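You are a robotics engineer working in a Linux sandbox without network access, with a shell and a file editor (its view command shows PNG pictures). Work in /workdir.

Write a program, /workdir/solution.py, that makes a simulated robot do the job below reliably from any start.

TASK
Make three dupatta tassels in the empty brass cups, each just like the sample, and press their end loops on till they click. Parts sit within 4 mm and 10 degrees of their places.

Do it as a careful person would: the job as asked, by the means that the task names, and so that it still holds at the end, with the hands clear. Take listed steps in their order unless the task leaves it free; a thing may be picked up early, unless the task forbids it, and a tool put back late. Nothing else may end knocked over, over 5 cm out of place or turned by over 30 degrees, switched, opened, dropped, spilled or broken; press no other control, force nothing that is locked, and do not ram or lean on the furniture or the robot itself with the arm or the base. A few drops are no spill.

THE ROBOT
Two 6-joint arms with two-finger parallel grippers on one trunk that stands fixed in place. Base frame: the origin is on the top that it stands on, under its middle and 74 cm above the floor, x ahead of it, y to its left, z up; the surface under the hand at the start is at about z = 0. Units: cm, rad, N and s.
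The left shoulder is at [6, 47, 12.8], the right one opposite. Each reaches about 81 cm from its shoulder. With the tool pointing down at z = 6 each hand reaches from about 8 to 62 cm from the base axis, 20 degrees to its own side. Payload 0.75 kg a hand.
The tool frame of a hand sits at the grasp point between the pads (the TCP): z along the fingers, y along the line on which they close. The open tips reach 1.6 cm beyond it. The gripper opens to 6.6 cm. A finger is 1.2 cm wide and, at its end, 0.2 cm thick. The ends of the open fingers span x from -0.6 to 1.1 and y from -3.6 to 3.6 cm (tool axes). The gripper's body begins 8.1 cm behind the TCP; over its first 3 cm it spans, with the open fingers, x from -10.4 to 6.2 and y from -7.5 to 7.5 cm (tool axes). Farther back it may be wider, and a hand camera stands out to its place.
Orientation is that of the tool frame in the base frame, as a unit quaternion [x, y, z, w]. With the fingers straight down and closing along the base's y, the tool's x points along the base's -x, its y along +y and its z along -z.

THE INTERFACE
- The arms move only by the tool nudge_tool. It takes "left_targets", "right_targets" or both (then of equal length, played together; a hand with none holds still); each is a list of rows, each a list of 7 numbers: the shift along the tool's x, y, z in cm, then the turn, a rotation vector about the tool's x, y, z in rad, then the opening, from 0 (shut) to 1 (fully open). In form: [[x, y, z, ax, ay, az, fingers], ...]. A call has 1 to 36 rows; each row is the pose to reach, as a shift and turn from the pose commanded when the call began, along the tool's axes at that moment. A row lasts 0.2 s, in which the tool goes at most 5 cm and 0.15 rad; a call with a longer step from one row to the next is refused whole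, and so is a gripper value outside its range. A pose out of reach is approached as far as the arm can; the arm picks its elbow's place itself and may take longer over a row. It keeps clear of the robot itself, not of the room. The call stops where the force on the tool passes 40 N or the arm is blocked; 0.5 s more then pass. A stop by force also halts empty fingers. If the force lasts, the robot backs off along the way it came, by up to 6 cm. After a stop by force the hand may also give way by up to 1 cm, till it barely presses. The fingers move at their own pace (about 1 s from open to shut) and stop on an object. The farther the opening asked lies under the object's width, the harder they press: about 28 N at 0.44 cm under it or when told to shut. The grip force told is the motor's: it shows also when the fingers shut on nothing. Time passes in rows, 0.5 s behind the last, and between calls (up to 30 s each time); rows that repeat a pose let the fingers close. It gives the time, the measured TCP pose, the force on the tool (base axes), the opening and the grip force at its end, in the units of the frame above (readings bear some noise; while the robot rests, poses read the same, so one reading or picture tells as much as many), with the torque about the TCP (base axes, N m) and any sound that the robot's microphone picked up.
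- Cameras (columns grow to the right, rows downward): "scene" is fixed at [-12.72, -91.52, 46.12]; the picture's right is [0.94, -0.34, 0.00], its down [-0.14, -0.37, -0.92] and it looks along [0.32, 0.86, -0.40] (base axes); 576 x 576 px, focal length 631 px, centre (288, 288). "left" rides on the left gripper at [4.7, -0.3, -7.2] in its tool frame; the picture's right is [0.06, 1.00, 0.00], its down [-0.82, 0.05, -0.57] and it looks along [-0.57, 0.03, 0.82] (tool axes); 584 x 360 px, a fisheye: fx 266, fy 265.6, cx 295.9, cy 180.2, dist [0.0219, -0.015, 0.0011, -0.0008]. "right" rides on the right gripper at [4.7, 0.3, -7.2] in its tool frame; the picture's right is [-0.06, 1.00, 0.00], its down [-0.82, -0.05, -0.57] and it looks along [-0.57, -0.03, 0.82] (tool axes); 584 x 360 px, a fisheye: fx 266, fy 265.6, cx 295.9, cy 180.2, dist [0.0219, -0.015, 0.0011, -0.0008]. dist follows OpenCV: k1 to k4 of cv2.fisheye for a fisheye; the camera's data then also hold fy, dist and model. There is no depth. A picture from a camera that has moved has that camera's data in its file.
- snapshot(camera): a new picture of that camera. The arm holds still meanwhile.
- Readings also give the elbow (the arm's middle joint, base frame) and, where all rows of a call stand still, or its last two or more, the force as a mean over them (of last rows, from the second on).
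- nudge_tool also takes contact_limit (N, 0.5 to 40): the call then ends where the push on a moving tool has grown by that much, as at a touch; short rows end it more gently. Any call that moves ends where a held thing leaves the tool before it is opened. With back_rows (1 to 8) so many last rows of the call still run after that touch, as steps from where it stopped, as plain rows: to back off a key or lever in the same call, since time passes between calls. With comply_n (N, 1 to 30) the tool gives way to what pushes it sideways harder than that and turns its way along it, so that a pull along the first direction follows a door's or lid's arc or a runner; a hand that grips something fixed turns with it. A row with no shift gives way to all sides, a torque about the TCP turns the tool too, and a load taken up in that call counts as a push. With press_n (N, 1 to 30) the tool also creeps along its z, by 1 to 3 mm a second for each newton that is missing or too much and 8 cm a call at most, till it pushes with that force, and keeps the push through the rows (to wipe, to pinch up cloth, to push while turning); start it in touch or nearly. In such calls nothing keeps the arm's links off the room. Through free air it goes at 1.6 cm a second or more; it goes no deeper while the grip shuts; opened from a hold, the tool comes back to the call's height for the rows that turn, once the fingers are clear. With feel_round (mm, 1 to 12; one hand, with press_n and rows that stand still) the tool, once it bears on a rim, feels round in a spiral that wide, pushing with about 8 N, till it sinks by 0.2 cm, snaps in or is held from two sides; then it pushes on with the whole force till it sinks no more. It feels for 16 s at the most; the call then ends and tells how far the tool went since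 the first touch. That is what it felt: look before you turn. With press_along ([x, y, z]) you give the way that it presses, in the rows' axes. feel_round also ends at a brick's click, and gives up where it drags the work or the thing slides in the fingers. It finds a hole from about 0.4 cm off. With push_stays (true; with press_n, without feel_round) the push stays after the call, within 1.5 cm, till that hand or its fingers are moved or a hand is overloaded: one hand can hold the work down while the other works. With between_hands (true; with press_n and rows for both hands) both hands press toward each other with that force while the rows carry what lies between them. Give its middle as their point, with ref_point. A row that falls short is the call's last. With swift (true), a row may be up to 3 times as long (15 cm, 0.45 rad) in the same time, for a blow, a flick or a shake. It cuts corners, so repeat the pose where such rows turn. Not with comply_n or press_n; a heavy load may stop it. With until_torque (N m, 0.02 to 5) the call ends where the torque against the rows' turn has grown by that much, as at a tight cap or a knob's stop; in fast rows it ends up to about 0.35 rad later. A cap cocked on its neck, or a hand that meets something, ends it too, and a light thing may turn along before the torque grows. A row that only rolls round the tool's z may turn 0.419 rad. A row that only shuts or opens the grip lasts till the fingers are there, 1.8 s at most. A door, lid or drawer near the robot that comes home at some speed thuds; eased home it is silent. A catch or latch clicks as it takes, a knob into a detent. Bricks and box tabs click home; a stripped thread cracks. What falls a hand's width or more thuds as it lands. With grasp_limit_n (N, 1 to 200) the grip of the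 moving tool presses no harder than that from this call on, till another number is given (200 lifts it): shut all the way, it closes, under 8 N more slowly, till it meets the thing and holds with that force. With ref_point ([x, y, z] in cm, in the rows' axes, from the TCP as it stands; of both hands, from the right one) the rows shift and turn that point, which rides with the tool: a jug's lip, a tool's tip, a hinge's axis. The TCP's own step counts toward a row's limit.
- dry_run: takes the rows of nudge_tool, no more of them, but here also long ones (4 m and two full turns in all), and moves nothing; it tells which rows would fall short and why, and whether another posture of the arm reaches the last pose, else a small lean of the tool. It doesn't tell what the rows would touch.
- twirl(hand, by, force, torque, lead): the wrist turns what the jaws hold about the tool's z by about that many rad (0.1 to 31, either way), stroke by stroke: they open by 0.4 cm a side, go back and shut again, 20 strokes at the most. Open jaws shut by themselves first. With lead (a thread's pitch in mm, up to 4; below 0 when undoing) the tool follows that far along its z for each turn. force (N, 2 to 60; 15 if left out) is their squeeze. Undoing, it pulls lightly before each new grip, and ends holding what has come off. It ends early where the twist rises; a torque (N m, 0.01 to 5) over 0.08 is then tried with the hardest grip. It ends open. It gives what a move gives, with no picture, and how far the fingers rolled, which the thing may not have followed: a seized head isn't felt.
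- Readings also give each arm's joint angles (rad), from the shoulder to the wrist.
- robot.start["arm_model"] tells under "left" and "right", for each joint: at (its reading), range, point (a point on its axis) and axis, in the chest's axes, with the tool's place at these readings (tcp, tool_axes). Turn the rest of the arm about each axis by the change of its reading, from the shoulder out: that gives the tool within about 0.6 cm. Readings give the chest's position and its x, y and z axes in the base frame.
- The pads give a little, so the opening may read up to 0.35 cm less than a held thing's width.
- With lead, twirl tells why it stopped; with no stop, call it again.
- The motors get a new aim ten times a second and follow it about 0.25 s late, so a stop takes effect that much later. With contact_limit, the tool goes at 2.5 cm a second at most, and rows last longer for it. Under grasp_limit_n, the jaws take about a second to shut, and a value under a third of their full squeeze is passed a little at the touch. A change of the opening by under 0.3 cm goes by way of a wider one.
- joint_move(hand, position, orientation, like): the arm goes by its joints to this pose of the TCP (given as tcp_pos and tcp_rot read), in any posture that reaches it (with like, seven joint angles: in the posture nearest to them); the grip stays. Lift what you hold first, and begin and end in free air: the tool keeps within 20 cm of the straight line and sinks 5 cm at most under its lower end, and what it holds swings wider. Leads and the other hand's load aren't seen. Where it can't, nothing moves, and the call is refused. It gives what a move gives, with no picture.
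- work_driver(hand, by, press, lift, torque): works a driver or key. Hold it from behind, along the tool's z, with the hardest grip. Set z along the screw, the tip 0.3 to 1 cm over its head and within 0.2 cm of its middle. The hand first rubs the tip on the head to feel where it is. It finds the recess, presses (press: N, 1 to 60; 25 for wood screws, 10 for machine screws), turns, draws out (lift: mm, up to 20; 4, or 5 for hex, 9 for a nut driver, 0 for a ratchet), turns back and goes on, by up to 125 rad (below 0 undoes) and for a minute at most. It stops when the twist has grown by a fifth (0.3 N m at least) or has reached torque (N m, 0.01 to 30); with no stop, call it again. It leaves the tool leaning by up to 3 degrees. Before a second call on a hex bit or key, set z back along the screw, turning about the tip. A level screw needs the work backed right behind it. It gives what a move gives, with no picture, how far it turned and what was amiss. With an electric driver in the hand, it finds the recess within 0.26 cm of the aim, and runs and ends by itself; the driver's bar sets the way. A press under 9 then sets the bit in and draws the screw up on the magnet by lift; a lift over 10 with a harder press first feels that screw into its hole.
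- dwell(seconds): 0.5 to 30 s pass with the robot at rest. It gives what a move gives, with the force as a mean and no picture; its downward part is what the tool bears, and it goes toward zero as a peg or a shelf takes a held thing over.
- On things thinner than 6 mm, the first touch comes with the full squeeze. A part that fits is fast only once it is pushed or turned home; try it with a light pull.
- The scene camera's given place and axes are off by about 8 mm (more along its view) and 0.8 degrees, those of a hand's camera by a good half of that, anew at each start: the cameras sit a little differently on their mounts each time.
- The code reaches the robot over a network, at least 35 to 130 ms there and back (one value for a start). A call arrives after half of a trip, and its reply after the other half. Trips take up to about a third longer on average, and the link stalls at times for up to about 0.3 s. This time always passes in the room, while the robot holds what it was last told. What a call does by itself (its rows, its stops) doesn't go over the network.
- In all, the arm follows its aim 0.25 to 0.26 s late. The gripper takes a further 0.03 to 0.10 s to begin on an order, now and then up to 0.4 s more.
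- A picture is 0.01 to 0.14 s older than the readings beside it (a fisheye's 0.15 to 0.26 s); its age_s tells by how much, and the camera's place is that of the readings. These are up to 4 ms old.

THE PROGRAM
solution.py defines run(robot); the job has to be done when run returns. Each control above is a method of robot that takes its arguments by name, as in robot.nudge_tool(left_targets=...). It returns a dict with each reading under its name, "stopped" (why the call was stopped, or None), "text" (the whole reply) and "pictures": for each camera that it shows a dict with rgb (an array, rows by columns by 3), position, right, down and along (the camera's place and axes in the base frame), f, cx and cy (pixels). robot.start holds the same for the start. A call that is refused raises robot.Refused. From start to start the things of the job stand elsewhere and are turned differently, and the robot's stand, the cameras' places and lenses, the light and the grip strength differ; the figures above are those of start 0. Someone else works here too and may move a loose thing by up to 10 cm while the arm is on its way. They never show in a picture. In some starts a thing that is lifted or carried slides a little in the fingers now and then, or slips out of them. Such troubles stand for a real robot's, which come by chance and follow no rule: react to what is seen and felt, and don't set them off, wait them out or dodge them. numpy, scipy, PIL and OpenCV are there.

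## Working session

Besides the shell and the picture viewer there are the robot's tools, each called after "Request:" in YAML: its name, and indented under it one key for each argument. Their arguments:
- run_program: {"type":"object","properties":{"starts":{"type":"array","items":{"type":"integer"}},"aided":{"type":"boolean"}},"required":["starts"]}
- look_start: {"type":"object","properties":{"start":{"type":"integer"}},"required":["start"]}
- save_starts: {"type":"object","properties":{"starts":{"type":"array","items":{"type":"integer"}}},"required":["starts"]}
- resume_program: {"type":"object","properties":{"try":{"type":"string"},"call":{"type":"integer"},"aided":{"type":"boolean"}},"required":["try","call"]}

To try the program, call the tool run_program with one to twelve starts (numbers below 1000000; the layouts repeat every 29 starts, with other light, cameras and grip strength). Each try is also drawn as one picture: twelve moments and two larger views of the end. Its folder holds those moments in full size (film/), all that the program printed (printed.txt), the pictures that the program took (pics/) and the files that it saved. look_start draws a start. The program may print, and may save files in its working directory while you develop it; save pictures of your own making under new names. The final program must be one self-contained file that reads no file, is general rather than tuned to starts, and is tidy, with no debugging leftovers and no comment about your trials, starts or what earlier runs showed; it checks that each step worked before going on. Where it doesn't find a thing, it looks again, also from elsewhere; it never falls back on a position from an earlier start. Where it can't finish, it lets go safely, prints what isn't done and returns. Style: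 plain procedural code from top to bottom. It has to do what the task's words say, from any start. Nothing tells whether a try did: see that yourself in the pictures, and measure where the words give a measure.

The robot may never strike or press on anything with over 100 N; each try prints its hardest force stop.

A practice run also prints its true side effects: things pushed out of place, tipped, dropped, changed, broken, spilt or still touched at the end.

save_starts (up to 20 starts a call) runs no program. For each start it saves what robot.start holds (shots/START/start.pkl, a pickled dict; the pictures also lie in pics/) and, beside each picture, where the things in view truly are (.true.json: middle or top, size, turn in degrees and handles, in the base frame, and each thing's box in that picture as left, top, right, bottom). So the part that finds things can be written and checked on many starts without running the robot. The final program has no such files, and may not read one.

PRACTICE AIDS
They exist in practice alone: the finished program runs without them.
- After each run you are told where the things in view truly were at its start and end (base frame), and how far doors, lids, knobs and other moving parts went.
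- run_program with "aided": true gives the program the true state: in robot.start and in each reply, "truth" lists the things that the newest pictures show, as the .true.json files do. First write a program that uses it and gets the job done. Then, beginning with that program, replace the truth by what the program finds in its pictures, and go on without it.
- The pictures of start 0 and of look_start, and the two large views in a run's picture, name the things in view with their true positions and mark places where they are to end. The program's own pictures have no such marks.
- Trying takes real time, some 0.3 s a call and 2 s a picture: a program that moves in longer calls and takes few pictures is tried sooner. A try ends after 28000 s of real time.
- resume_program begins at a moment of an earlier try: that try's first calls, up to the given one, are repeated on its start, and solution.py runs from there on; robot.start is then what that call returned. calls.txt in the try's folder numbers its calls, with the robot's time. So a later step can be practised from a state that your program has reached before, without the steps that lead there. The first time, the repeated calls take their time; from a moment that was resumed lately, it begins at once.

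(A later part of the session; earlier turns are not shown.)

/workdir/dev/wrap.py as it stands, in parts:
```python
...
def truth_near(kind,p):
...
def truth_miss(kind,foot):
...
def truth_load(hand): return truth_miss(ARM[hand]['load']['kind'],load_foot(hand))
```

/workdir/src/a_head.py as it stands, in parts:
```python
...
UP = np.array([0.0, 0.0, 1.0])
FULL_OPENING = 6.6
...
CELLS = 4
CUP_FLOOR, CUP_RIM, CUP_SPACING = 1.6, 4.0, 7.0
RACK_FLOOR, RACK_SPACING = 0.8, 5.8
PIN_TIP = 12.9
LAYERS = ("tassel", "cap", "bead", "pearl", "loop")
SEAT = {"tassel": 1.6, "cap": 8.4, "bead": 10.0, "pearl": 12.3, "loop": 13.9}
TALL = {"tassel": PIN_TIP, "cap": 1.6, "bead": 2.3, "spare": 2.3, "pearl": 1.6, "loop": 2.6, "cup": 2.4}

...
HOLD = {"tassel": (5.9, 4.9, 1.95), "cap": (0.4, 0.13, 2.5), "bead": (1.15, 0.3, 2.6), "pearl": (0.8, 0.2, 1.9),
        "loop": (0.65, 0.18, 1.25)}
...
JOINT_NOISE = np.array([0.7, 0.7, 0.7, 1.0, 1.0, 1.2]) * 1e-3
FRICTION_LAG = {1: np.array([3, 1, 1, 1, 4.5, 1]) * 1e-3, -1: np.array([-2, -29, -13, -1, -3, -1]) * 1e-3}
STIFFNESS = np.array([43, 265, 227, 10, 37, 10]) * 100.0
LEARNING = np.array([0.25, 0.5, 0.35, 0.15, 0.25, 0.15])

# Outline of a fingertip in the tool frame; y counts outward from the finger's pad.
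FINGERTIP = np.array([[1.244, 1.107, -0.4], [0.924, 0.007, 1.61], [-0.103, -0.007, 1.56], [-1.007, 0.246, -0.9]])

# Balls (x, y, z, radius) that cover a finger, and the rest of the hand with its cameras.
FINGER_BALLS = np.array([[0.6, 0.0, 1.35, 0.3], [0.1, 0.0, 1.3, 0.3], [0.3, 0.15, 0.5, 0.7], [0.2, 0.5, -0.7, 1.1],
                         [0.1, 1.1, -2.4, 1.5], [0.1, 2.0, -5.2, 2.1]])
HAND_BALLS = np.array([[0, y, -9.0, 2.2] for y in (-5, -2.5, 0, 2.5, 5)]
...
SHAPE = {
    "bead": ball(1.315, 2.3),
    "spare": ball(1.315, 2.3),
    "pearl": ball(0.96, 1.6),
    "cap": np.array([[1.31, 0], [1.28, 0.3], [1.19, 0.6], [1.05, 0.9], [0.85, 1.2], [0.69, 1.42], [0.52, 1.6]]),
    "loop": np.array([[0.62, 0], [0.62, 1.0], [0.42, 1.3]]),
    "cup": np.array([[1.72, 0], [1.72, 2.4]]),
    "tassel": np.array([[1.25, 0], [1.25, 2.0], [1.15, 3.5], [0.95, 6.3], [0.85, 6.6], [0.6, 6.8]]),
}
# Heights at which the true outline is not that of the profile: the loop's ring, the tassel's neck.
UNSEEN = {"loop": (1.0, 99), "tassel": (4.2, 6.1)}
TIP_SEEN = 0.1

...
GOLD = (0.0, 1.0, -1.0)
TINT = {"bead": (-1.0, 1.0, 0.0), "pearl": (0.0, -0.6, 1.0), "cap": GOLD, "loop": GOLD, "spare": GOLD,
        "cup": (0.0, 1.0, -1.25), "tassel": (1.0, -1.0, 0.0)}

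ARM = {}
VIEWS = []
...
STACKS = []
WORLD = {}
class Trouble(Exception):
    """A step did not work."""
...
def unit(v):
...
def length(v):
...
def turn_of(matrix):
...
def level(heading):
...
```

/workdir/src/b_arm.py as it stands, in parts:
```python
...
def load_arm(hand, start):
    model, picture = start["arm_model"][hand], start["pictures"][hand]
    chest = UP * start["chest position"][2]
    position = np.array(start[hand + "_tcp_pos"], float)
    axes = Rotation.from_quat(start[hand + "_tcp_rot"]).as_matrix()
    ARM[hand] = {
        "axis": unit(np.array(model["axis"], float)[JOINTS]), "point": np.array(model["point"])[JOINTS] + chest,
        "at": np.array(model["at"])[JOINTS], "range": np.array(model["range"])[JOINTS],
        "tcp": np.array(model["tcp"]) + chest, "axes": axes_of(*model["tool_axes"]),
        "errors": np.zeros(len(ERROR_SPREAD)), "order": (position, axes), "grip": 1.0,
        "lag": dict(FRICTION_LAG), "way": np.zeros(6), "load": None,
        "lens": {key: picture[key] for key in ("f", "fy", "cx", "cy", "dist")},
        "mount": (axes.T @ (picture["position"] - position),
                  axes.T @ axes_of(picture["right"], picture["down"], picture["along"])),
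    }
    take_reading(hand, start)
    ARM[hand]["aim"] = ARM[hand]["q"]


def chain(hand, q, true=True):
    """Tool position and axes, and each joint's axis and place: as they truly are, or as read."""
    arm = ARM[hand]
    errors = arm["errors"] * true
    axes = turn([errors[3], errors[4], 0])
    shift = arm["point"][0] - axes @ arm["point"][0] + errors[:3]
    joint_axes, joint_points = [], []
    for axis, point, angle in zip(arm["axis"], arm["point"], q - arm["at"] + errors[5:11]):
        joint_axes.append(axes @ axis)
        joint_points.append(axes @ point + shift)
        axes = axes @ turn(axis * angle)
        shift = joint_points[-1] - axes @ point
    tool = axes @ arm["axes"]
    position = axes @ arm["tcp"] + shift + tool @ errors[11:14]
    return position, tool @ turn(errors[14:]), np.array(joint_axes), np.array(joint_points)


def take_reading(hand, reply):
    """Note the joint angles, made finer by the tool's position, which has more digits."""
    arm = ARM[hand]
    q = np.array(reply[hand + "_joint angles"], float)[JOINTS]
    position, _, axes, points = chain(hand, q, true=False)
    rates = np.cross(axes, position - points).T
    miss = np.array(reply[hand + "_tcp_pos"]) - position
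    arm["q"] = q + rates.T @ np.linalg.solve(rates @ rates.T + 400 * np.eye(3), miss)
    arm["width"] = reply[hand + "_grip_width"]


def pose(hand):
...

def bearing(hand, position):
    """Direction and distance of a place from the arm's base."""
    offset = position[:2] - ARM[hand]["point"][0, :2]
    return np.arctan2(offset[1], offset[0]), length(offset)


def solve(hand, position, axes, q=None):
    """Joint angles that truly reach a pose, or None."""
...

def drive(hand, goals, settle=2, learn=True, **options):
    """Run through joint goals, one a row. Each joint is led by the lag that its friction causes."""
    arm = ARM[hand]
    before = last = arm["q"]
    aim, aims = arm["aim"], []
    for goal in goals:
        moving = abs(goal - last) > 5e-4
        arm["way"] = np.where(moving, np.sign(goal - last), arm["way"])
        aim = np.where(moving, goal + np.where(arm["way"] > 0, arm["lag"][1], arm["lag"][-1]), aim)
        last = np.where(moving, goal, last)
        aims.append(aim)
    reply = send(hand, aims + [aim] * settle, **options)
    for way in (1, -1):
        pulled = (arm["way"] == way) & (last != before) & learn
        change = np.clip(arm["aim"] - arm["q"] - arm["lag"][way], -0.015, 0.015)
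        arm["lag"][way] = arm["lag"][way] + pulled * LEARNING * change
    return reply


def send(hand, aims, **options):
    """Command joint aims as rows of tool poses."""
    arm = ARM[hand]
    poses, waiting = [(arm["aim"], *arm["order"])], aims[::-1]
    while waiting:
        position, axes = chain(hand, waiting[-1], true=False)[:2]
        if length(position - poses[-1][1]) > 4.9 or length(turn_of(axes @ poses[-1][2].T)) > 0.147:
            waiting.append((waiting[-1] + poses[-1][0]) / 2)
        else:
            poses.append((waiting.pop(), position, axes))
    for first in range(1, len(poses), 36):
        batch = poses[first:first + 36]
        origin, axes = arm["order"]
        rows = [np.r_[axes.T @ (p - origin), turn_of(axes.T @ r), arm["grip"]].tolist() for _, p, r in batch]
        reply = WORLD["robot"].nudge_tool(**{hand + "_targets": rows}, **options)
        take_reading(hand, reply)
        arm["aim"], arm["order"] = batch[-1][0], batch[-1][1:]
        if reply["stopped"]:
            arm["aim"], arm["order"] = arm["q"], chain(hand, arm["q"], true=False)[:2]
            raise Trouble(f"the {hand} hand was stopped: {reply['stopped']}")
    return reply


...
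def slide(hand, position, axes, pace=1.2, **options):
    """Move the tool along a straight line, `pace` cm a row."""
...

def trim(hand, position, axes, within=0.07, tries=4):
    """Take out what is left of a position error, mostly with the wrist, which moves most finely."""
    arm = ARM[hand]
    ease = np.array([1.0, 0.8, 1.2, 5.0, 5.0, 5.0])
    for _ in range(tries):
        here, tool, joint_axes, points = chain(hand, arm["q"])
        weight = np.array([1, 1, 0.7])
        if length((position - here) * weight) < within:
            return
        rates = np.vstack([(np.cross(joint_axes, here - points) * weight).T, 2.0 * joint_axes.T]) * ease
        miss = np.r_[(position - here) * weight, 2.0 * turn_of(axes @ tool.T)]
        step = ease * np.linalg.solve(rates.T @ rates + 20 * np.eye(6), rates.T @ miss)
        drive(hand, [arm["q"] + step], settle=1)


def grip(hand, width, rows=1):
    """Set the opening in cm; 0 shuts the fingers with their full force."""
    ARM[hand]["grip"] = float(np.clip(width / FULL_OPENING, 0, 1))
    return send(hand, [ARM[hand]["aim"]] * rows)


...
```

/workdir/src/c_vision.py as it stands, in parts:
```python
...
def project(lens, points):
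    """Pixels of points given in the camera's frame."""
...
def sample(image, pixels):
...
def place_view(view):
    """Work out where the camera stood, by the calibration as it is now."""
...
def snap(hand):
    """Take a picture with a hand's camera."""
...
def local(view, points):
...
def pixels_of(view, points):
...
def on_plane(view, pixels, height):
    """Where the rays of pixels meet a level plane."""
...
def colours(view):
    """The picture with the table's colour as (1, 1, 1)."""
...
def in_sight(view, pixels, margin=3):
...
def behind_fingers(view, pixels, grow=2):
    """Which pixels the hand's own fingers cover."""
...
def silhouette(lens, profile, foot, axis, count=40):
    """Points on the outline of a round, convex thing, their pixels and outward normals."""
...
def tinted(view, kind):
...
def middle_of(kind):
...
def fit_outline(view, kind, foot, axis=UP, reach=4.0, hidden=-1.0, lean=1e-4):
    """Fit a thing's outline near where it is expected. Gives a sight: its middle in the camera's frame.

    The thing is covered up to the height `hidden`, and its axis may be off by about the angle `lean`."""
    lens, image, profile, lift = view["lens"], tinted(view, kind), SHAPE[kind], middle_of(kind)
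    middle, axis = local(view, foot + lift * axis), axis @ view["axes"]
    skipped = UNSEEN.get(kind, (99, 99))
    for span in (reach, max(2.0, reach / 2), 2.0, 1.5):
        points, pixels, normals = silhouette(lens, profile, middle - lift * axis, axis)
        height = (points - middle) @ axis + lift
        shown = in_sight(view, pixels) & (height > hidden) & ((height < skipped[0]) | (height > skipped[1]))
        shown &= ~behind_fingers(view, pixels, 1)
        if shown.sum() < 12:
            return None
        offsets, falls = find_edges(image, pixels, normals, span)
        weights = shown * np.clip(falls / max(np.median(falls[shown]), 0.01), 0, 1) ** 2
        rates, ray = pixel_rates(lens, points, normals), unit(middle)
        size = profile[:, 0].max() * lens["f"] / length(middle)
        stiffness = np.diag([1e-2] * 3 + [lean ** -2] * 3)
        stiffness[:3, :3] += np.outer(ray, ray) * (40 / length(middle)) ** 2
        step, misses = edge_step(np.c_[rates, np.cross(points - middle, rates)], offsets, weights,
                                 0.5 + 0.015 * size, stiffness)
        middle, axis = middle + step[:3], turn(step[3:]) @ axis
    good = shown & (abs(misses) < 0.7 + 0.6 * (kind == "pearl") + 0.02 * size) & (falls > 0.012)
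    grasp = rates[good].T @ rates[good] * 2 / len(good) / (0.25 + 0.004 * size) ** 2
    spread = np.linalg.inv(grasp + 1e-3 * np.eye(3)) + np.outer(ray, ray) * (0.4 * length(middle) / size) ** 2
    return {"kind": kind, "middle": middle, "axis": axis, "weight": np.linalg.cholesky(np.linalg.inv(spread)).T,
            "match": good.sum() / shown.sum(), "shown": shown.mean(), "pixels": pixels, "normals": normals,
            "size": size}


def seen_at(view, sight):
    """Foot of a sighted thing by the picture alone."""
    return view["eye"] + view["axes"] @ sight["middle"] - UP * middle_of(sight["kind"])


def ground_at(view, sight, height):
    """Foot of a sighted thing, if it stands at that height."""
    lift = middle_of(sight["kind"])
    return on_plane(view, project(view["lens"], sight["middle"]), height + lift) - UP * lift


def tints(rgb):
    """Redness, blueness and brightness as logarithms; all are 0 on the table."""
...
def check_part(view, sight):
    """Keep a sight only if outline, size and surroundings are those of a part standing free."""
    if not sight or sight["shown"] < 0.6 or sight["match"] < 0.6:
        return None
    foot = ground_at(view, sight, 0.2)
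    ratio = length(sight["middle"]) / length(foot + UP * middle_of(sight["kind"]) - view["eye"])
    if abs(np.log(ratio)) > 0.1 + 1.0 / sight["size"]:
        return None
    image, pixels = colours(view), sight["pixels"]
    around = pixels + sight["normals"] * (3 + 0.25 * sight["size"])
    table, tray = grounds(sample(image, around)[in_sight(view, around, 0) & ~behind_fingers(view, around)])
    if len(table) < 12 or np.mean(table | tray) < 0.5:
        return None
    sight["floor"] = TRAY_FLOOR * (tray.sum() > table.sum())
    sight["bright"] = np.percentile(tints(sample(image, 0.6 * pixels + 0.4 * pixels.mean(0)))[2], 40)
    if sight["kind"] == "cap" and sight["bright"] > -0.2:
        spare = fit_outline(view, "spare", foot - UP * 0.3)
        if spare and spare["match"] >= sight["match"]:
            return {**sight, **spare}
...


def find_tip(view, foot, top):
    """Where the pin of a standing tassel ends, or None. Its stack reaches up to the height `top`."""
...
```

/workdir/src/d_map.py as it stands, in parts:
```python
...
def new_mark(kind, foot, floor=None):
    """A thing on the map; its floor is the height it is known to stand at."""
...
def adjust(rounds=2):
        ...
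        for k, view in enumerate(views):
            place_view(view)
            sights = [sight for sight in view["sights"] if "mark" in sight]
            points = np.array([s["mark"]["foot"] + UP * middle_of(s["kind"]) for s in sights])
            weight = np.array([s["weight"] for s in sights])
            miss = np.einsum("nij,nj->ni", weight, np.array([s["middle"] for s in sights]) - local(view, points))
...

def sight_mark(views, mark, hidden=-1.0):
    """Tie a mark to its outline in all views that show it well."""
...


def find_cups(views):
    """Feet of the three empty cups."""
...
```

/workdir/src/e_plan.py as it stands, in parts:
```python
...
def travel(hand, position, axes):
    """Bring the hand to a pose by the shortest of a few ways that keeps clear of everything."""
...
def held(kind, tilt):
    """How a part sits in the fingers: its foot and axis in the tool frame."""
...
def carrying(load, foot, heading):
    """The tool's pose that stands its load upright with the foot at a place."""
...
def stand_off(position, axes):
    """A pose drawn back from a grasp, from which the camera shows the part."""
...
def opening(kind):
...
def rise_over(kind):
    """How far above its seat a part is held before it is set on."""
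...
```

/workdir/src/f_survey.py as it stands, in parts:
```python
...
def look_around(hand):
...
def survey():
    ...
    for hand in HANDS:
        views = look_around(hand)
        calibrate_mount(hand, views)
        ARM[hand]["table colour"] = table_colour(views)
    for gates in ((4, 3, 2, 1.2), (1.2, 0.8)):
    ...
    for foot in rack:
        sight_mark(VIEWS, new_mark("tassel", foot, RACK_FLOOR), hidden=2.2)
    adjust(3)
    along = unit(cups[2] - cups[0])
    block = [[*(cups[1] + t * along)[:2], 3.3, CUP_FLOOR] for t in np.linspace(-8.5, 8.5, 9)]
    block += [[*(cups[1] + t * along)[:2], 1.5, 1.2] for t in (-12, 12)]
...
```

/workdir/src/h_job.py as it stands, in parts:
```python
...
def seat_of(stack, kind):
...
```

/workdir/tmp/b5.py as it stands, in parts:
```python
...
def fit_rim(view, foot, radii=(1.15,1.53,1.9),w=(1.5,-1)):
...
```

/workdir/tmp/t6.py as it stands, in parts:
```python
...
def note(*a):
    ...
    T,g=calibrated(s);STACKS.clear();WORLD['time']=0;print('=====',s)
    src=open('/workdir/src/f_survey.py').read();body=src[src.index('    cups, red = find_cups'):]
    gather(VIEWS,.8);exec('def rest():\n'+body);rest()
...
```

```bash
cd /workdir; cp -r src tmp/src_v1; python3 - <<'E'
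import re
def sub(f,a,b,n=1):
    s=open(f).read();assert s.count(a)>=1,(f,a);open(f,'w').write(s.replace(a,b) if n==0 else s.replace(a,b,n))
def between(f,a,b,new):
    s=open(f).read();i=s.index(a);j=s.index(b,i) if b else len(s);open(f,'w').write(s[:i]+new+s[j:])
H='src/a_head.py'
sub(H,'CUP_FLOOR, CUP_RIM, CUP_SPACING = 1.6, 4.0, 7.0','BLOCK_TOP, CUP_FLOOR, CUP_RIM, CUP_SPACING = 1.6, 1.8, 4.0, 7.0')
sub(H,'SEAT = {"tassel": 1.6, "cap": 8.4, "bead": 10.0, "pearl": 12.3, "loop": 13.9}','SEAT = {"tassel": CUP_FLOOR, "cap": 8.4, "bead": 10.0, "pearl": 12.3, "loop": 14.05}')
sub(H,'"cup": 2.4}','"cup": 2.2}')
sub(H,'[[1.72, 0], [1.72, 2.4]]','[[1.72, 0], [1.72, 2.2]]')
between(H,'FRICTION_LAG =','\n# Outline of a fingertip','''STIFFNESS = np.array([43, 265, 227, 10, 37, 10]) * 100.0

# A joint trails its aim by its sag and its friction. Both grow with the lever of the weight that it
# carries, which is shared out among elbow, wrist and tool.
CARRIED = np.array([[0, 0, 0], [0.3, 0.35, 0.35], [0, 0.35, 0.35], [0, 0, 0.35], [0, 0, 0.35], [0, 0, 0]])
SAG = np.array([0, 0.58, 0.29, 1.2, 0.65, 0]) * 1e-3
STICK = np.array([2.3, 8, 3, 2, 3.5, 2.5]) * 1e-3
DRAG = np.array([0, 0.28, 0.19, 0, 0, 0]) * 1e-3
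''')
between(H,'    "tassel": np.array([[1.25','}','    "tassel": np.array([[1.25, 0], [1.26, 2.0], [1.16, 3.5], [1.0, 5.9], [0.9, 6.25], [0.62, 6.5]]),\n')
sub(H,'"tassel": (4.2, 6.1)}\nTIP_SEEN = 0.1','"tassel": (4.0, 5.7)}\nRING_HEIGHT, RING_RADIUS, RING_WIRE = 1.9, 0.57, 0.13')
sub(H,'''"spare": GOLD,
        "cup": (0.0, 1.0, -1.25), "tassel": (1.0, -1.0, 0.0)}''','''"spare": GOLD,
        "tassel": (1.0, -1.0, 0.0)}''')
B='src/b_arm.py'
sub(B,'''"lag": dict(FRICTION_LAG), "way": np.zeros(6), "load": None,''','''"way": np.ones(6), "wander": np.zeros(6), "load": None, "heard": "",''')
sub(B,'''    take_reading(hand, start)
''','''    points = np.vstack([ARM[hand]["point"][[1, 2, 4]], ARM[hand]["tcp"]])
    ARM[hand]["links"] = length(np.diff(points, axis=0))
    take_reading(hand, start)
''')
sub(B,'''    arm["width"] = reply[hand + "_grip_width"]
''','''    arm["width"] = reply[hand + "_grip_width"]
    arm["heard"] += str(reply.get("heard", ""))
''')
sub(B,'''    arm = ARM[hand]
    if q is None:
        direction = bearing(hand, position - 20 * axes[:, 2])[0]
''','''    arm = ARM[hand]
    wrist = position - arm["links"][2] * axes[:, 2]
    if length(wrist - arm["point"][1]) > arm["links"][:2].sum() + 1:
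        return None
    if q is None:
        direction = bearing(hand, wrist)[0]
''')
between(B,'def drive(','def send(','''def lag(hand, q, way):
    """How far each joint's aim has to lead it, for it to move that way."""
    position, _, axes, points = chain(hand, q)
    levers = np.cross(axes[:, None], np.array([points[2], points[4], position]) - points[:, None]) @ -UP
    lever = (levers * CARRIED).sum(1)
    return way * (STICK + DRAG * abs(lever)) - SAG * lever


def drive(hand, goals, settle=2, **options):
    """Run through joint goals, one a row. What a short move shows of the lag is used for the next."""
    arm = ARM[hand]
    before = last = arm["q"]
    aim, aims = arm["aim"], []
    for goal in goals:
        moving = abs(goal - last) > 5e-4
        arm["way"] = np.where(moving, np.sign(goal - last), arm["way"])
        wander = arm["wander"] * np.exp(-abs(goal - before).max() / 0.3)
        aim = np.where(moving, goal + lag(hand, goal, arm["way"]) + wander, aim)
        last = np.where(moving, goal, last)
        aims.append(aim)
    reply = send(hand, aims + [aim] * settle, **options)
    wander = np.clip(arm["aim"] - arm["q"] - lag(hand, arm["q"], arm["way"]), -0.018, 0.018)
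    arm["wander"] = np.where(last != before, wander, arm["wander"])
    return reply


''')
between(B,'def trim(','def grip(','''def creep(hand, point, place, axes):
    """One short step that brings a point of the tool toward a place.

    Shoulder and elbow have much play, so they are not turned back: the wrist makes up for them."""
    arm = ARM[hand]
    position, tool, joint_axes, points = chain(hand, arm["q"])
    here = position + tool @ point
    miss = np.r_[place - here, 3 * turn_of(axes @ tool.T)]
    rates = np.vstack([np.cross(joint_axes, here - points).T, 3 * joint_axes.T])
    ease = np.array([1.0, 1.0, 1.5, 4.0, 4.0, 4.0])
    for _ in range(2):
        eased_rates = rates * ease
        step = ease * np.linalg.solve(eased_rates.T @ eased_rates + 10 * np.eye(6), eased_rates.T @ miss)
        ease[1:3] *= np.where((step * arm["way"] < 0) & (abs(step) < 0.004), 0.02, 1)[1:3]
    return drive(hand, [arm["q"] + step], settle=1)


def sink(hand, point, place, axes, step=0.3, within=0.08):
    """Lower a point of the tool to a place in short steps. Gives False if something holds it up."""
    owed = 0.0
    for _ in range(40):
        here = tool_point(hand, point)
        drop = min(here[2] - place[2], step)
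        if drop < within:
            return True
        creep(hand, point, np.r_[place[:2], here[2] - drop], axes)
        owed = max(0.8 * owed + drop - (here - tool_point(hand, point))[2], 0)
        note("   sink", tool_point(hand, point) - place, round(owed, 2))
        if owed > 0.45:
            break
    return False


def centre(hand, point, place, axes, within=0.06):
    """Take out what is left of a point's sideways error."""
    for _ in range(4):
        here = tool_point(hand, point)
        if length((here - place)[:2]) < within:
            return
        creep(hand, point, np.r_[place[:2], here[2] - 0.03], axes)
        note("   centre", tool_point(hand, point) - place)


''')
sub(B,'''def bearing(''','''def tool_point(hand, point):
    position, axes = pose(hand)
    return position + axes @ point


def bearing(''')
V='src/c_vision.py'
sub(V,'''    place_view(view)
    VIEWS.append(view)
    return view
''','''    place_view(view)
    return view
''')
sub(V,'''        points, pixels, normals = silhouette(lens, profile, middle - lift * axis, axis)
''','''        count = 80 if length(middle) < 13 else 40
        points, pixels, normals = silhouette(lens, profile, middle - lift * axis, axis, count)
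''')
sub(V,'''    return {"kind": kind, "middle": middle, "axis": axis, "weight": np.linalg.cholesky(np.linalg.inv(spread)).T,
            "match": good.sum() / shown.sum(), "shown": shown.mean(), "pixels": pixels, "normals": normals,
            "size": size}''','''    inside = sample(colours(view), pixels[shown] - 0.3 * size * normals[shown])
    return {"kind": kind, "middle": middle, "lift": lift, "axis": axis, "size": size, "pixels": pixels,
            "normals": normals, "weight": np.linalg.cholesky(np.linalg.inv(spread)).T,
            "match": good.sum() / shown.sum(), "shown": shown.mean(), "tints": np.median(tints(inside), 1)}''')
sub(V,'- UP * middle_of(sight["kind"])','- UP * sight["lift"]')
sub(V,'''    lift = middle_of(sight["kind"])
    return on_plane(view, project(view["lens"], sight["middle"]), height + lift) - UP * lift
''','''    return on_plane(view, project(view["lens"], sight["middle"]), height + sight["lift"]) - UP * sight["lift"]


def size_error(view, sight, height):
    """By how much a sighted thing looks too large to stand at that height, as a logarithm."""
    middle = ground_at(view, sight, height) + UP * sight["lift"]
    return np.log(length(middle - view["eye"]) / length(sight["middle"]))
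''')
sub(V,'''    ratio = length(sight["middle"]) / length(foot + UP * middle_of(sight["kind"]) - view["eye"])
    if abs(np.log(ratio)) > 0.1 + 1.0 / sight["size"]:
''','''    if abs(size_error(view, sight, 0.2)) > 0.1 + 1.0 / sight["size"]:
''')
between(V,'def find_tip(',None,'''def fit_rim(view, foot):
    """Sight of an empty cup near a place, by its bright rim round the dark hollow; or None."""
    shifts = np.mgrid[-0.8:0.81:0.04, -0.8:0.81:0.04, :1].reshape(3, -1).T
    ring = np.array([level(angle) for angle in np.arange(36) * np.pi / 18])
    top = np.r_[foot[:2], CUP_RIM - 0.05]
    rim = top + np.array([1.25, 1.55, 1.85])[:, None, None] * ring
    pixels = pixels_of(view, rim)
    covered = ndimage.maximum_filter1d(tints(sample(colours(view), pixels))[0].max(0), 3, mode="wrap") > 0.45
    shown = (in_sight(view, pixels, 6) & ~behind_fingers(view, pixels, 6)).all(0) & ~covered
    if shown.sum() < 12:
        return None
    gold = np.sqrt(np.clip(colours(view) @ np.float32([0, 1.5, -1]), 0, 1))
    inner, middle, outer = sample(gold, pixels_of(view, rim[:, None, shown] + shifts[:, None]))
    score = (middle - 0.6 * inner - 0.4 * outer).mean(1)
    if score.max() < 0.09:
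        return None
    best = np.maximum(score - score.max() + 0.02, 0)
    middle = local(view, top + best @ shifts / best.sum())
    weight = (np.eye(3) - 0.99 * np.outer(unit(middle), unit(middle))) * view["lens"]["f"] / (0.6 * length(middle))
    return {"kind": "cup", "middle": middle, "lift": top[2] - CUP_FLOOR, "weight": weight, "match": score.max()}


def ring_heading(view, foot):
    """The heading of the plane in which the ring of a standing loop lies."""
    middle = foot + RING_HEIGHT * UP
    scale = view["lens"]["f"] / length(middle - view["eye"])
    patch = pixels_of(view, middle) + scale * np.mgrid[-0.8:0.81:0.06, -0.8:0.81:0.06].reshape(2, -1).T
    _, edge, normals = silhouette(view["lens"], SHAPE["loop"], local(view, foot), UP @ view["axes"])
    patch = patch[np.einsum("nkj,kj->nk", patch[:, None] - edge, normals).max(1) > 0.05 * scale]
    gold = np.clip(-2 * tints(sample(colours(view), patch))[1], 0, 1) - 0.5
    headings, angle = np.radians(np.arange(0, 180, 2)), np.radians(np.arange(0, 360, 10))[:, None]
    scores = []
    for heading in headings:
        ring = pixels_of(view, middle + RING_RADIUS * (np.cos(angle) * UP + np.sin(angle) * level(heading)))
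        scores.append(gold @ np.clip(0.5 + (RING_WIRE - length(patch[:, None] - ring).min(1) / scale) / 0.08, 0, 1))
    return headings[np.argmax(scores)]


def find_tip(view, guess, top):
    """Where a standing tassel's pin ends, near a guess; or None. The pin is bare from the height `top` up."""
    end_height = guess[2] + 0.1
    across = unit(np.cross(guess - view["eye"], UP))
    sides, heights = np.arange(-1.2, 1.21, 0.025), np.arange(max(top, guess[2] - 3), end_height + 1.2, 0.05)
    pixels = pixels_of(view, guess * [1, 1, 0] + sides[:, None] * across + heights[:, None, None] * UP)
    strip = ndimage.uniform_filter1d(sample(tinted(view, "cap"), pixels), 7, axis=1)
    ridge = strip - np.maximum(np.roll(strip, 12, 1), np.roll(strip, -12, 1))
    ridge[~in_sight(view, pixels)] = 0
    rows, best = np.arange(len(heights)), (0, None)
    for lean in np.arange(-0.1, 0.101, 0.01):
        columns = np.arange(22, len(sides) - 22) + np.round(lean * (heights - end_height) / 0.025).astype(int)[:, None]
        scores = np.cumsum(np.clip(ridge[rows[:, None], columns], 0, 0.25) - 0.05, 0)
        end, k = np.unravel_index(scores.argmax(), scores.shape)
        if scores[end, k] > best[0]:
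            best = (scores[end, k], end, columns[:, k])
    if best[0] < 0.5 or best[1] < 6:
        return None
    _, end, columns = best
    near = rows[max(end - 24, 0):end - 2]
    window = np.maximum(ridge[near[:, None], columns[near, None] + np.arange(-8, 9)], 0).sum(0) + 1e-6
    side = sides[columns[end]] + 0.025 * (window ** 2 @ np.arange(-8, 9)) / (window ** 2).sum()
    fall = -ndimage.gaussian_filter1d(strip[rows, columns], 2.0, order=1)
    end += fall[end - 6:end + 7].argmax() - 6
    tip = guess * [1, 1, 0] + side * across + heights[end] * UP
    return np.r_[on_plane(view, pixels_of(view, tip), end_height)[:2], guess[2]]


''')
M='src/d_map.py'
sub(M,'UP * middle_of(s["kind"]) for s in sights]','UP * s["lift"] for s in sights]')
between(M,'def sight_mark(','def find_cups','''def sight_mark(views, mark):
    """Tie the mark of a cup or a tassel to all views that show it well."""
    for view in views:
        distance = length(mark["foot"] - view["eye"])
        if mark["kind"] == "cup":
            sight = distance < 40 and view["eye"][2] - CUP_RIM > 0.5 * distance and fit_rim(view, mark["foot"])
        else:
            sight = distance < 45 and fit_outline(view, "tassel", mark["foot"], reach=3 + 130 / distance, hidden=2.2)
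        if sight and (mark["kind"] == "cup" or sight["match"] > 0.55):
            view["sights"].append({**sight, "mark": mark})


''')
F='src/f_survey.py'
sub(F,'''        views = look_around(hand)
''','''        views = look_around(hand)
        VIEWS.extend(views)
''')
sub(F,', hidden=2.2)',')')
sub(F,'3.3, CUP_FLOOR] for t','3.3, BLOCK_TOP] for t')
sub(F,'''    along = unit(cups[2] - cups[0])
''','''    cups = [stack["cup"]["foot"] for stack in STACKS]
    along = unit(cups[2] - cups[0])
    WORLD["row"] = np.arctan2(along[1], along[0])
''')
E
cat > src/g_hands.py <<'E'
# ---------------------------------------------------------------- handling

def sight_of(view, mark, reach=9):
    """Sight of a standing part near its mark, or None."""
    kind = mark["kind"]
    sight = fit_outline(view, kind, mark["foot"], reach=reach, hidden=2.2 if kind == "tassel" else -1)
    note("   sight", kind, sight and (round(sight["match"], 2), round(sight["shown"], 2), round(size_error(view, sight, mark["floor"]), 3), sight["tints"]))
    if sight and sight["match"] > 0.5 and abs(size_error(view, sight, mark["floor"])) < 0.08 and true_colour(sight):
        return sight
    return None


def true_colour(sight):
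    red, blue, _ = sight["tints"]
    gold = blue < -0.15 and red < 0.45
    return {"tassel": red > 0.4, "bead": red < -0.3, "pearl": blue > -0.08 and abs(red) < 0.25}.get(sight["kind"], gold)


def locate(view, mark, reach=9):
    """Find a standing part near its mark and move the mark there. Gives the sight, or None."""
    sight = sight_of(view, mark, reach)
    if sight:
        foot = ground_at(view, sight, mark["floor"])
        note("  located", foot - mark["foot"], truth_miss(mark["kind"], foot))
        mark["foot"] = foot
        if mark["kind"] == "loop":
            mark["ring"] = ring_heading(view, foot)
    return sight


def inspect(hand, mark):
    """Make sure that a part still stands at its mark."""
    view = snap(hand)
    sight = locate(view, mark)
    if not sight:
        mark["there"], WORLD["lost at"] = False, mark["foot"]
        raise Trouble(f"a {mark['kind']} is not where it was")
    return view, sight


def load_foot(hand):
    return tool_point(hand, ARM[hand]["load"]["foot"])


def check_load(hand, view):
    """Measure how the load sits in the fingers now."""
    load, (eye, mount) = ARM[hand]["load"], ARM[hand]["mount"]
    kind, lift = load["kind"], middle_of(load["kind"])
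    if ARM[hand]["width"] < 0.5:
        raise Trouble(f"the {kind} has slipped out of the fingers")
    sight = fit_outline(view, kind, view["tcp"] + view["tool"] @ load["foot"], view["tool"] @ load["axis"], reach=10,
                        lean=0.1 if kind == "tassel" else 1e-4)
    if not sight or sight["match"] < 0.35:
        note("  load not seen", sight and sight["match"], truth_load(hand))
        return
    middle, axis = load["foot"] + lift * load["axis"], mount @ sight["axis"]
    by_size = eye + mount @ sight["middle"] * load["scale"]
    new = by_size if kind == "tassel" else eye + unit(by_size - eye) * length(middle - eye)
    note("  load", new - middle, "by size", by_size - middle, "lean", np.degrees(axis - load["axis"]), "match", round(sight["match"], 2), "width", ARM[hand]["width"], truth_load(hand))
    if length(axis - load["axis"]) > 0.035:
        load["axis"] = axis
    load["foot"] = new - lift * load["axis"]


def approach(hand, mark, tilt, heading):
    """Bring the open hand to where its camera shows a part from near by."""
    ARM[hand]["grip"] = opening(mark["kind"]) / FULL_OPENING
    travel(hand, *stand_off(*carrying(held(mark["kind"], tilt), mark["foot"], heading)))
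    inspect(hand, mark)


def pick(hand, mark, tilt, heading):
    """Take a part from where it stands and lift it."""
    arm, kind = ARM[hand], mark["kind"]
    load = held(kind, tilt)
    approach(hand, mark, tilt, heading)
    slide(hand, *carrying(load, mark["foot"] + min(TALL[kind], 2.3) * UP, heading), pace=2.0)
    inspect(hand, mark)
    position, axes = carrying(load, mark["foot"], heading)
    slide(hand, position + 0.5 * UP, axes, settle=1)
    sink(hand, load["foot"], mark["foot"], axes, within=0.1)
    centre(hand, load["foot"], mark["foot"], axes, within=0.15)
    view, sight = inspect(hand, mark)
    reply = grip(hand, 0)
    position, axes = pose(hand)
    note("  gripped", arm["width"], reply[hand + "_finger_force"], "off", axes.T @ (mark["foot"] - position) - load["foot"], "moved", position - view["tcp"])
    if abs(arm["width"] - HOLD[kind][2]) > 0.4:
        grip(hand, opening(kind))
        raise Trouble(f"the fingers did not close on the {kind}")
    load["scale"] = np.exp(size_error(view, sight, mark["floor"]))
    load["foot"], load["axis"] = view["tool"].T @ (mark["foot"] - view["tcp"]), axes.T @ UP
    load["foot"][1] = -HOLD[kind][0] * load["axis"][1]
    load["from"], load["heading"], load["ring"] = mark["foot"], heading, mark.get("ring", 0) - heading
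    arm["load"], mark["there"] = load, False
    truth_grasp(hand)
    slide(hand, position + 3.5 * UP, axes, pace=1.5)
    check_load(hand, snap(hand))


def release(hand):
    """Open the fingers and draw back."""
    arm = ARM[hand]
    grip(hand, opening(arm["load"]["kind"]))
    arm["load"] = None
    slide(hand, *stand_off(*pose(hand)), pace=2.0)


def bring(hand, foot, heading, pace=1.2):
    """Move the upright load in a straight line till its foot is at a place."""
    slide(hand, *carrying(ARM[hand]["load"], foot, heading), pace=pace)


def lower(hand, foot, heading, step=0.3, within=0.08):
    """Lower the upright load to a place by feel. Gives False if something holds it up."""
    load = ARM[hand]["load"]
    return sink(hand, load["foot"], foot, carrying(load, foot, heading)[1], step, within)


def hover(hand, foot, heading):
    """Bring the load from above to exactly a place."""
    load = ARM[hand]["load"]
    bring(hand, foot + 0.7 * UP, heading)
    lower(hand, foot, heading, within=0.15)
    centre(hand, load["foot"], foot, carrying(load, foot, heading)[1])
    note("  hover", load_foot(hand) - foot, truth_load(hand))


def put_down(hand, foot, heading):
    """Stand the load on the table."""
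    load = ARM[hand]["load"]
    travel(hand, *carrying(load, foot + 3.5 * UP, heading))
    check_load(hand, snap(hand))
    if load["kind"] == "tassel":
        hover(hand, foot + 2.4 * UP, heading)
    bring(hand, foot + 0.6 * UP, heading)
    lower(hand, foot, heading)
    release(hand)
    inspect(hand, new_mark(load["kind"], foot, foot[2]))


def nudges(heading):
    """Changes of aim for one attempt after another. A camera judges least well along its view."""
    return [a * level(heading) + b * level(heading + np.pi / 2)
            for a, b in ((0, 0), (0, 0), (-0.2, 0), (0.2, 0), (-0.4, 0), (0.4, 0), (0, 0.2), (0, -0.2))]


def seat_tassel(hand, stack, heading):
    """Stand the held tassel in a cup."""
    foot, rim = stack["cup"]["foot"], (CUP_RIM - CUP_FLOOR) * UP
    travel(hand, *carrying(ARM[hand]["load"], foot + rise_over("tassel") * UP, heading))
    for nudge in nudges(heading):
        view = snap(hand)
        check_load(hand, view)
        sight = fit_rim(view, foot)
        note("  rim", sight and (ground_at(view, sight, CUP_FLOOR) - foot, sight["match"]))
        aim = (ground_at(view, sight, CUP_FLOOR) if sight else foot) + nudge
        hover(hand, aim + rim + 0.3 * UP, heading)
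        if lower(hand, aim + rim - 0.8 * UP, heading):
            bring(hand, aim + 0.5 * UP, heading, pace=0.6)
            lower(hand, aim, heading)
            note("  seated", load_foot(hand) - aim, truth_load(hand))
            if load_foot(hand)[2] < CUP_FLOOR + 0.6:
                break
        note("  MISSED", load_foot(hand) - aim, truth_load(hand))
        bring(hand, foot + rise_over("tassel") * UP, heading)
    else:
        raise Trouble("the tassel does not go into its cup")
    release(hand)
    mark = new_mark("tassel", foot, CUP_FLOOR)
    inspect(hand, mark)
    stack["parts"].append(mark)


def lean_of(view, stack):
    """Where the tip of a stack's pin must be by the parts on it, and how high they are as a share of it."""
    foot, mark = stack["cup"]["foot"], stack["parts"][:3][-1]
    share = (mark["floor"] + middle_of(mark["kind"]) * (1.4 if mark["kind"] == "tassel" else 1) - CUP_FLOOR) / PIN_TIP
    for shift in [0 * UP] + [0.6 * level(angle) for angle in np.arange(6) * np.pi / 3]:
        sight = sight_of(view, {**mark, "foot": mark["foot"] + shift})
        if sight:
            mark["foot"] = ground_at(view, sight, mark["floor"])
            return np.r_[(foot + (mark["foot"] - foot) / share)[:2], CUP_FLOOR + PIN_TIP], share
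    return None, 0.0


def pin_tip(view, stack):
    """Where the tip of a stack's pin is, and where the parts on it suggest."""
    guess, share = lean_of(view, stack)
    start = stack["cup"]["foot"] + PIN_TIP * UP if guess is None else guess
    tip = find_tip(view, start, SEAT[LAYERS[len(stack["parts"])]])
    note("  tip", tip if tip is None else tip - stack["cup"]["foot"], "guess", start - stack["cup"]["foot"], round(share, 2), truth_tip(stack, start if tip is None else tip))
    if tip is None:
        return start, guess
    along = unit((tip - view["eye"]) * [1, 1, 0])
    gap = (start - tip) @ along
    return tip + along * gap * (1.0 if abs(gap) > 0.45 else 0.5 * share), guess


def press(hand, foot, heading):
    """Push the held loop home, harder and harder, till it clicks."""
    arm = ARM[hand]
    goal = solve(hand, *carrying(arm["load"], foot, heading), arm["q"])
    _, _, axes, points = chain(hand, goal)
    torque = np.cross(axes, foot - points) @ -UP
    way = np.where(abs(torque) > 1, np.sign(torque), arm["way"])
    for force in (0, 3, 6, 9, 12, 16, 20):
        if "snap" not in arm["heard"]:
            reply = send(hand, [goal + lag(hand, goal, way) + force * torque / STIFFNESS] * 2)
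            note("  press", force, load_foot(hand) - foot, reply[hand + "_force"], arm["width"], arm["heard"], truth_load(hand))
    send(hand, [arm["q"] + lag(hand, goal, 0 * way)] * 2)
    arm["wander"] = np.zeros(6)
    return "snap" in arm["heard"]


def enter(hand, stack, tip, guess, heading):
    """Lower the load over the tip of the pin. Gives True if it is on the pin, and a loop if it is fast."""
    arm = ARM[hand]
    arm["heard"], depth = "", 0.4 if arm["load"]["kind"] == "loop" else 0.9
    hover(hand, tip + 0.3 * UP, heading)
    free = lower(hand, tip - depth * UP, heading, step=0.25)
    if "snap" in arm["heard"]:
        return True
    if not free and arm["load"]["kind"] != "loop":
        return False
    now, share = lean_of(snap(hand), stack)
    note("  entered", free, load_foot(hand) - tip, "pin moved", None if now is None or guess is None else now - guess, truth_load(hand))
    if guess is not None and (now is None or length(now - guess) > 0.55):
        return False
    return arm["load"]["kind"] != "loop" or press(hand, np.r_[tip[:2], SEAT["loop"]], heading)


def thread(hand, stack, heading):
    """Set the held part on a tassel's pin."""
    kind = ARM[hand]["load"]["kind"]
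    seat = seat_of(stack, kind)
    above = seat + rise_over(kind) * UP + level(heading)
    travel(hand, *carrying(ARM[hand]["load"], above, heading))
    for nudge in nudges(heading):
        view = snap(hand)
        check_load(hand, view)
        tip, guess = pin_tip(view, stack)
        if enter(hand, stack, tip + nudge, guess, heading):
            break
        note("  MISSED", load_foot(hand) - tip, truth_load(hand))
        bring(hand, np.r_[load_foot(hand)[:2], tip[2] + 1.5], heading)
        bring(hand, above, heading)
    else:
        raise Trouble(f"the {kind} does not go onto the pin")
    if kind != "loop":
        bring(hand, seat + 0.5 * UP, heading, pace=0.8)
        lower(hand, seat + 0.05 * UP, heading, within=0.15)
        note("  seated", load_foot(hand) - seat, truth_load(hand))
    place = np.r_[load_foot(hand)[:2], seat[2]]
    release(hand)
    mark = new_mark(kind, place, seat[2])
    if kind != "loop":
        inspect(hand, mark)
    else:
        locate(snap(hand), mark)
        note("  ring", np.degrees(mark.get("ring", 0) - WORLD["row"]), truth_near(kind, place))
    stack["parts"].append(mark)


E
cat src/e_plan.py | grep -n "def " 
```

```text
3:def cylinders(kind, foot):
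10:def obstacles(around=None):
19:def gaps_to(things, centres):
28:def clearance(poses, width, things, load=None):
40:def raised(hand, q, height):
51:def travel(hand, position, axes):
74:def held(kind, tilt):
83:def carrying(load, foot, heading):
90:def stand_off(position, axes):
95:def opening(kind):
99:def stances(hand, load, foot, rise, things):
118:def rise_over(kind):
123:def best_stances(kind, foot, rise, extra=()):
131:def best_way(takes, gives):
```

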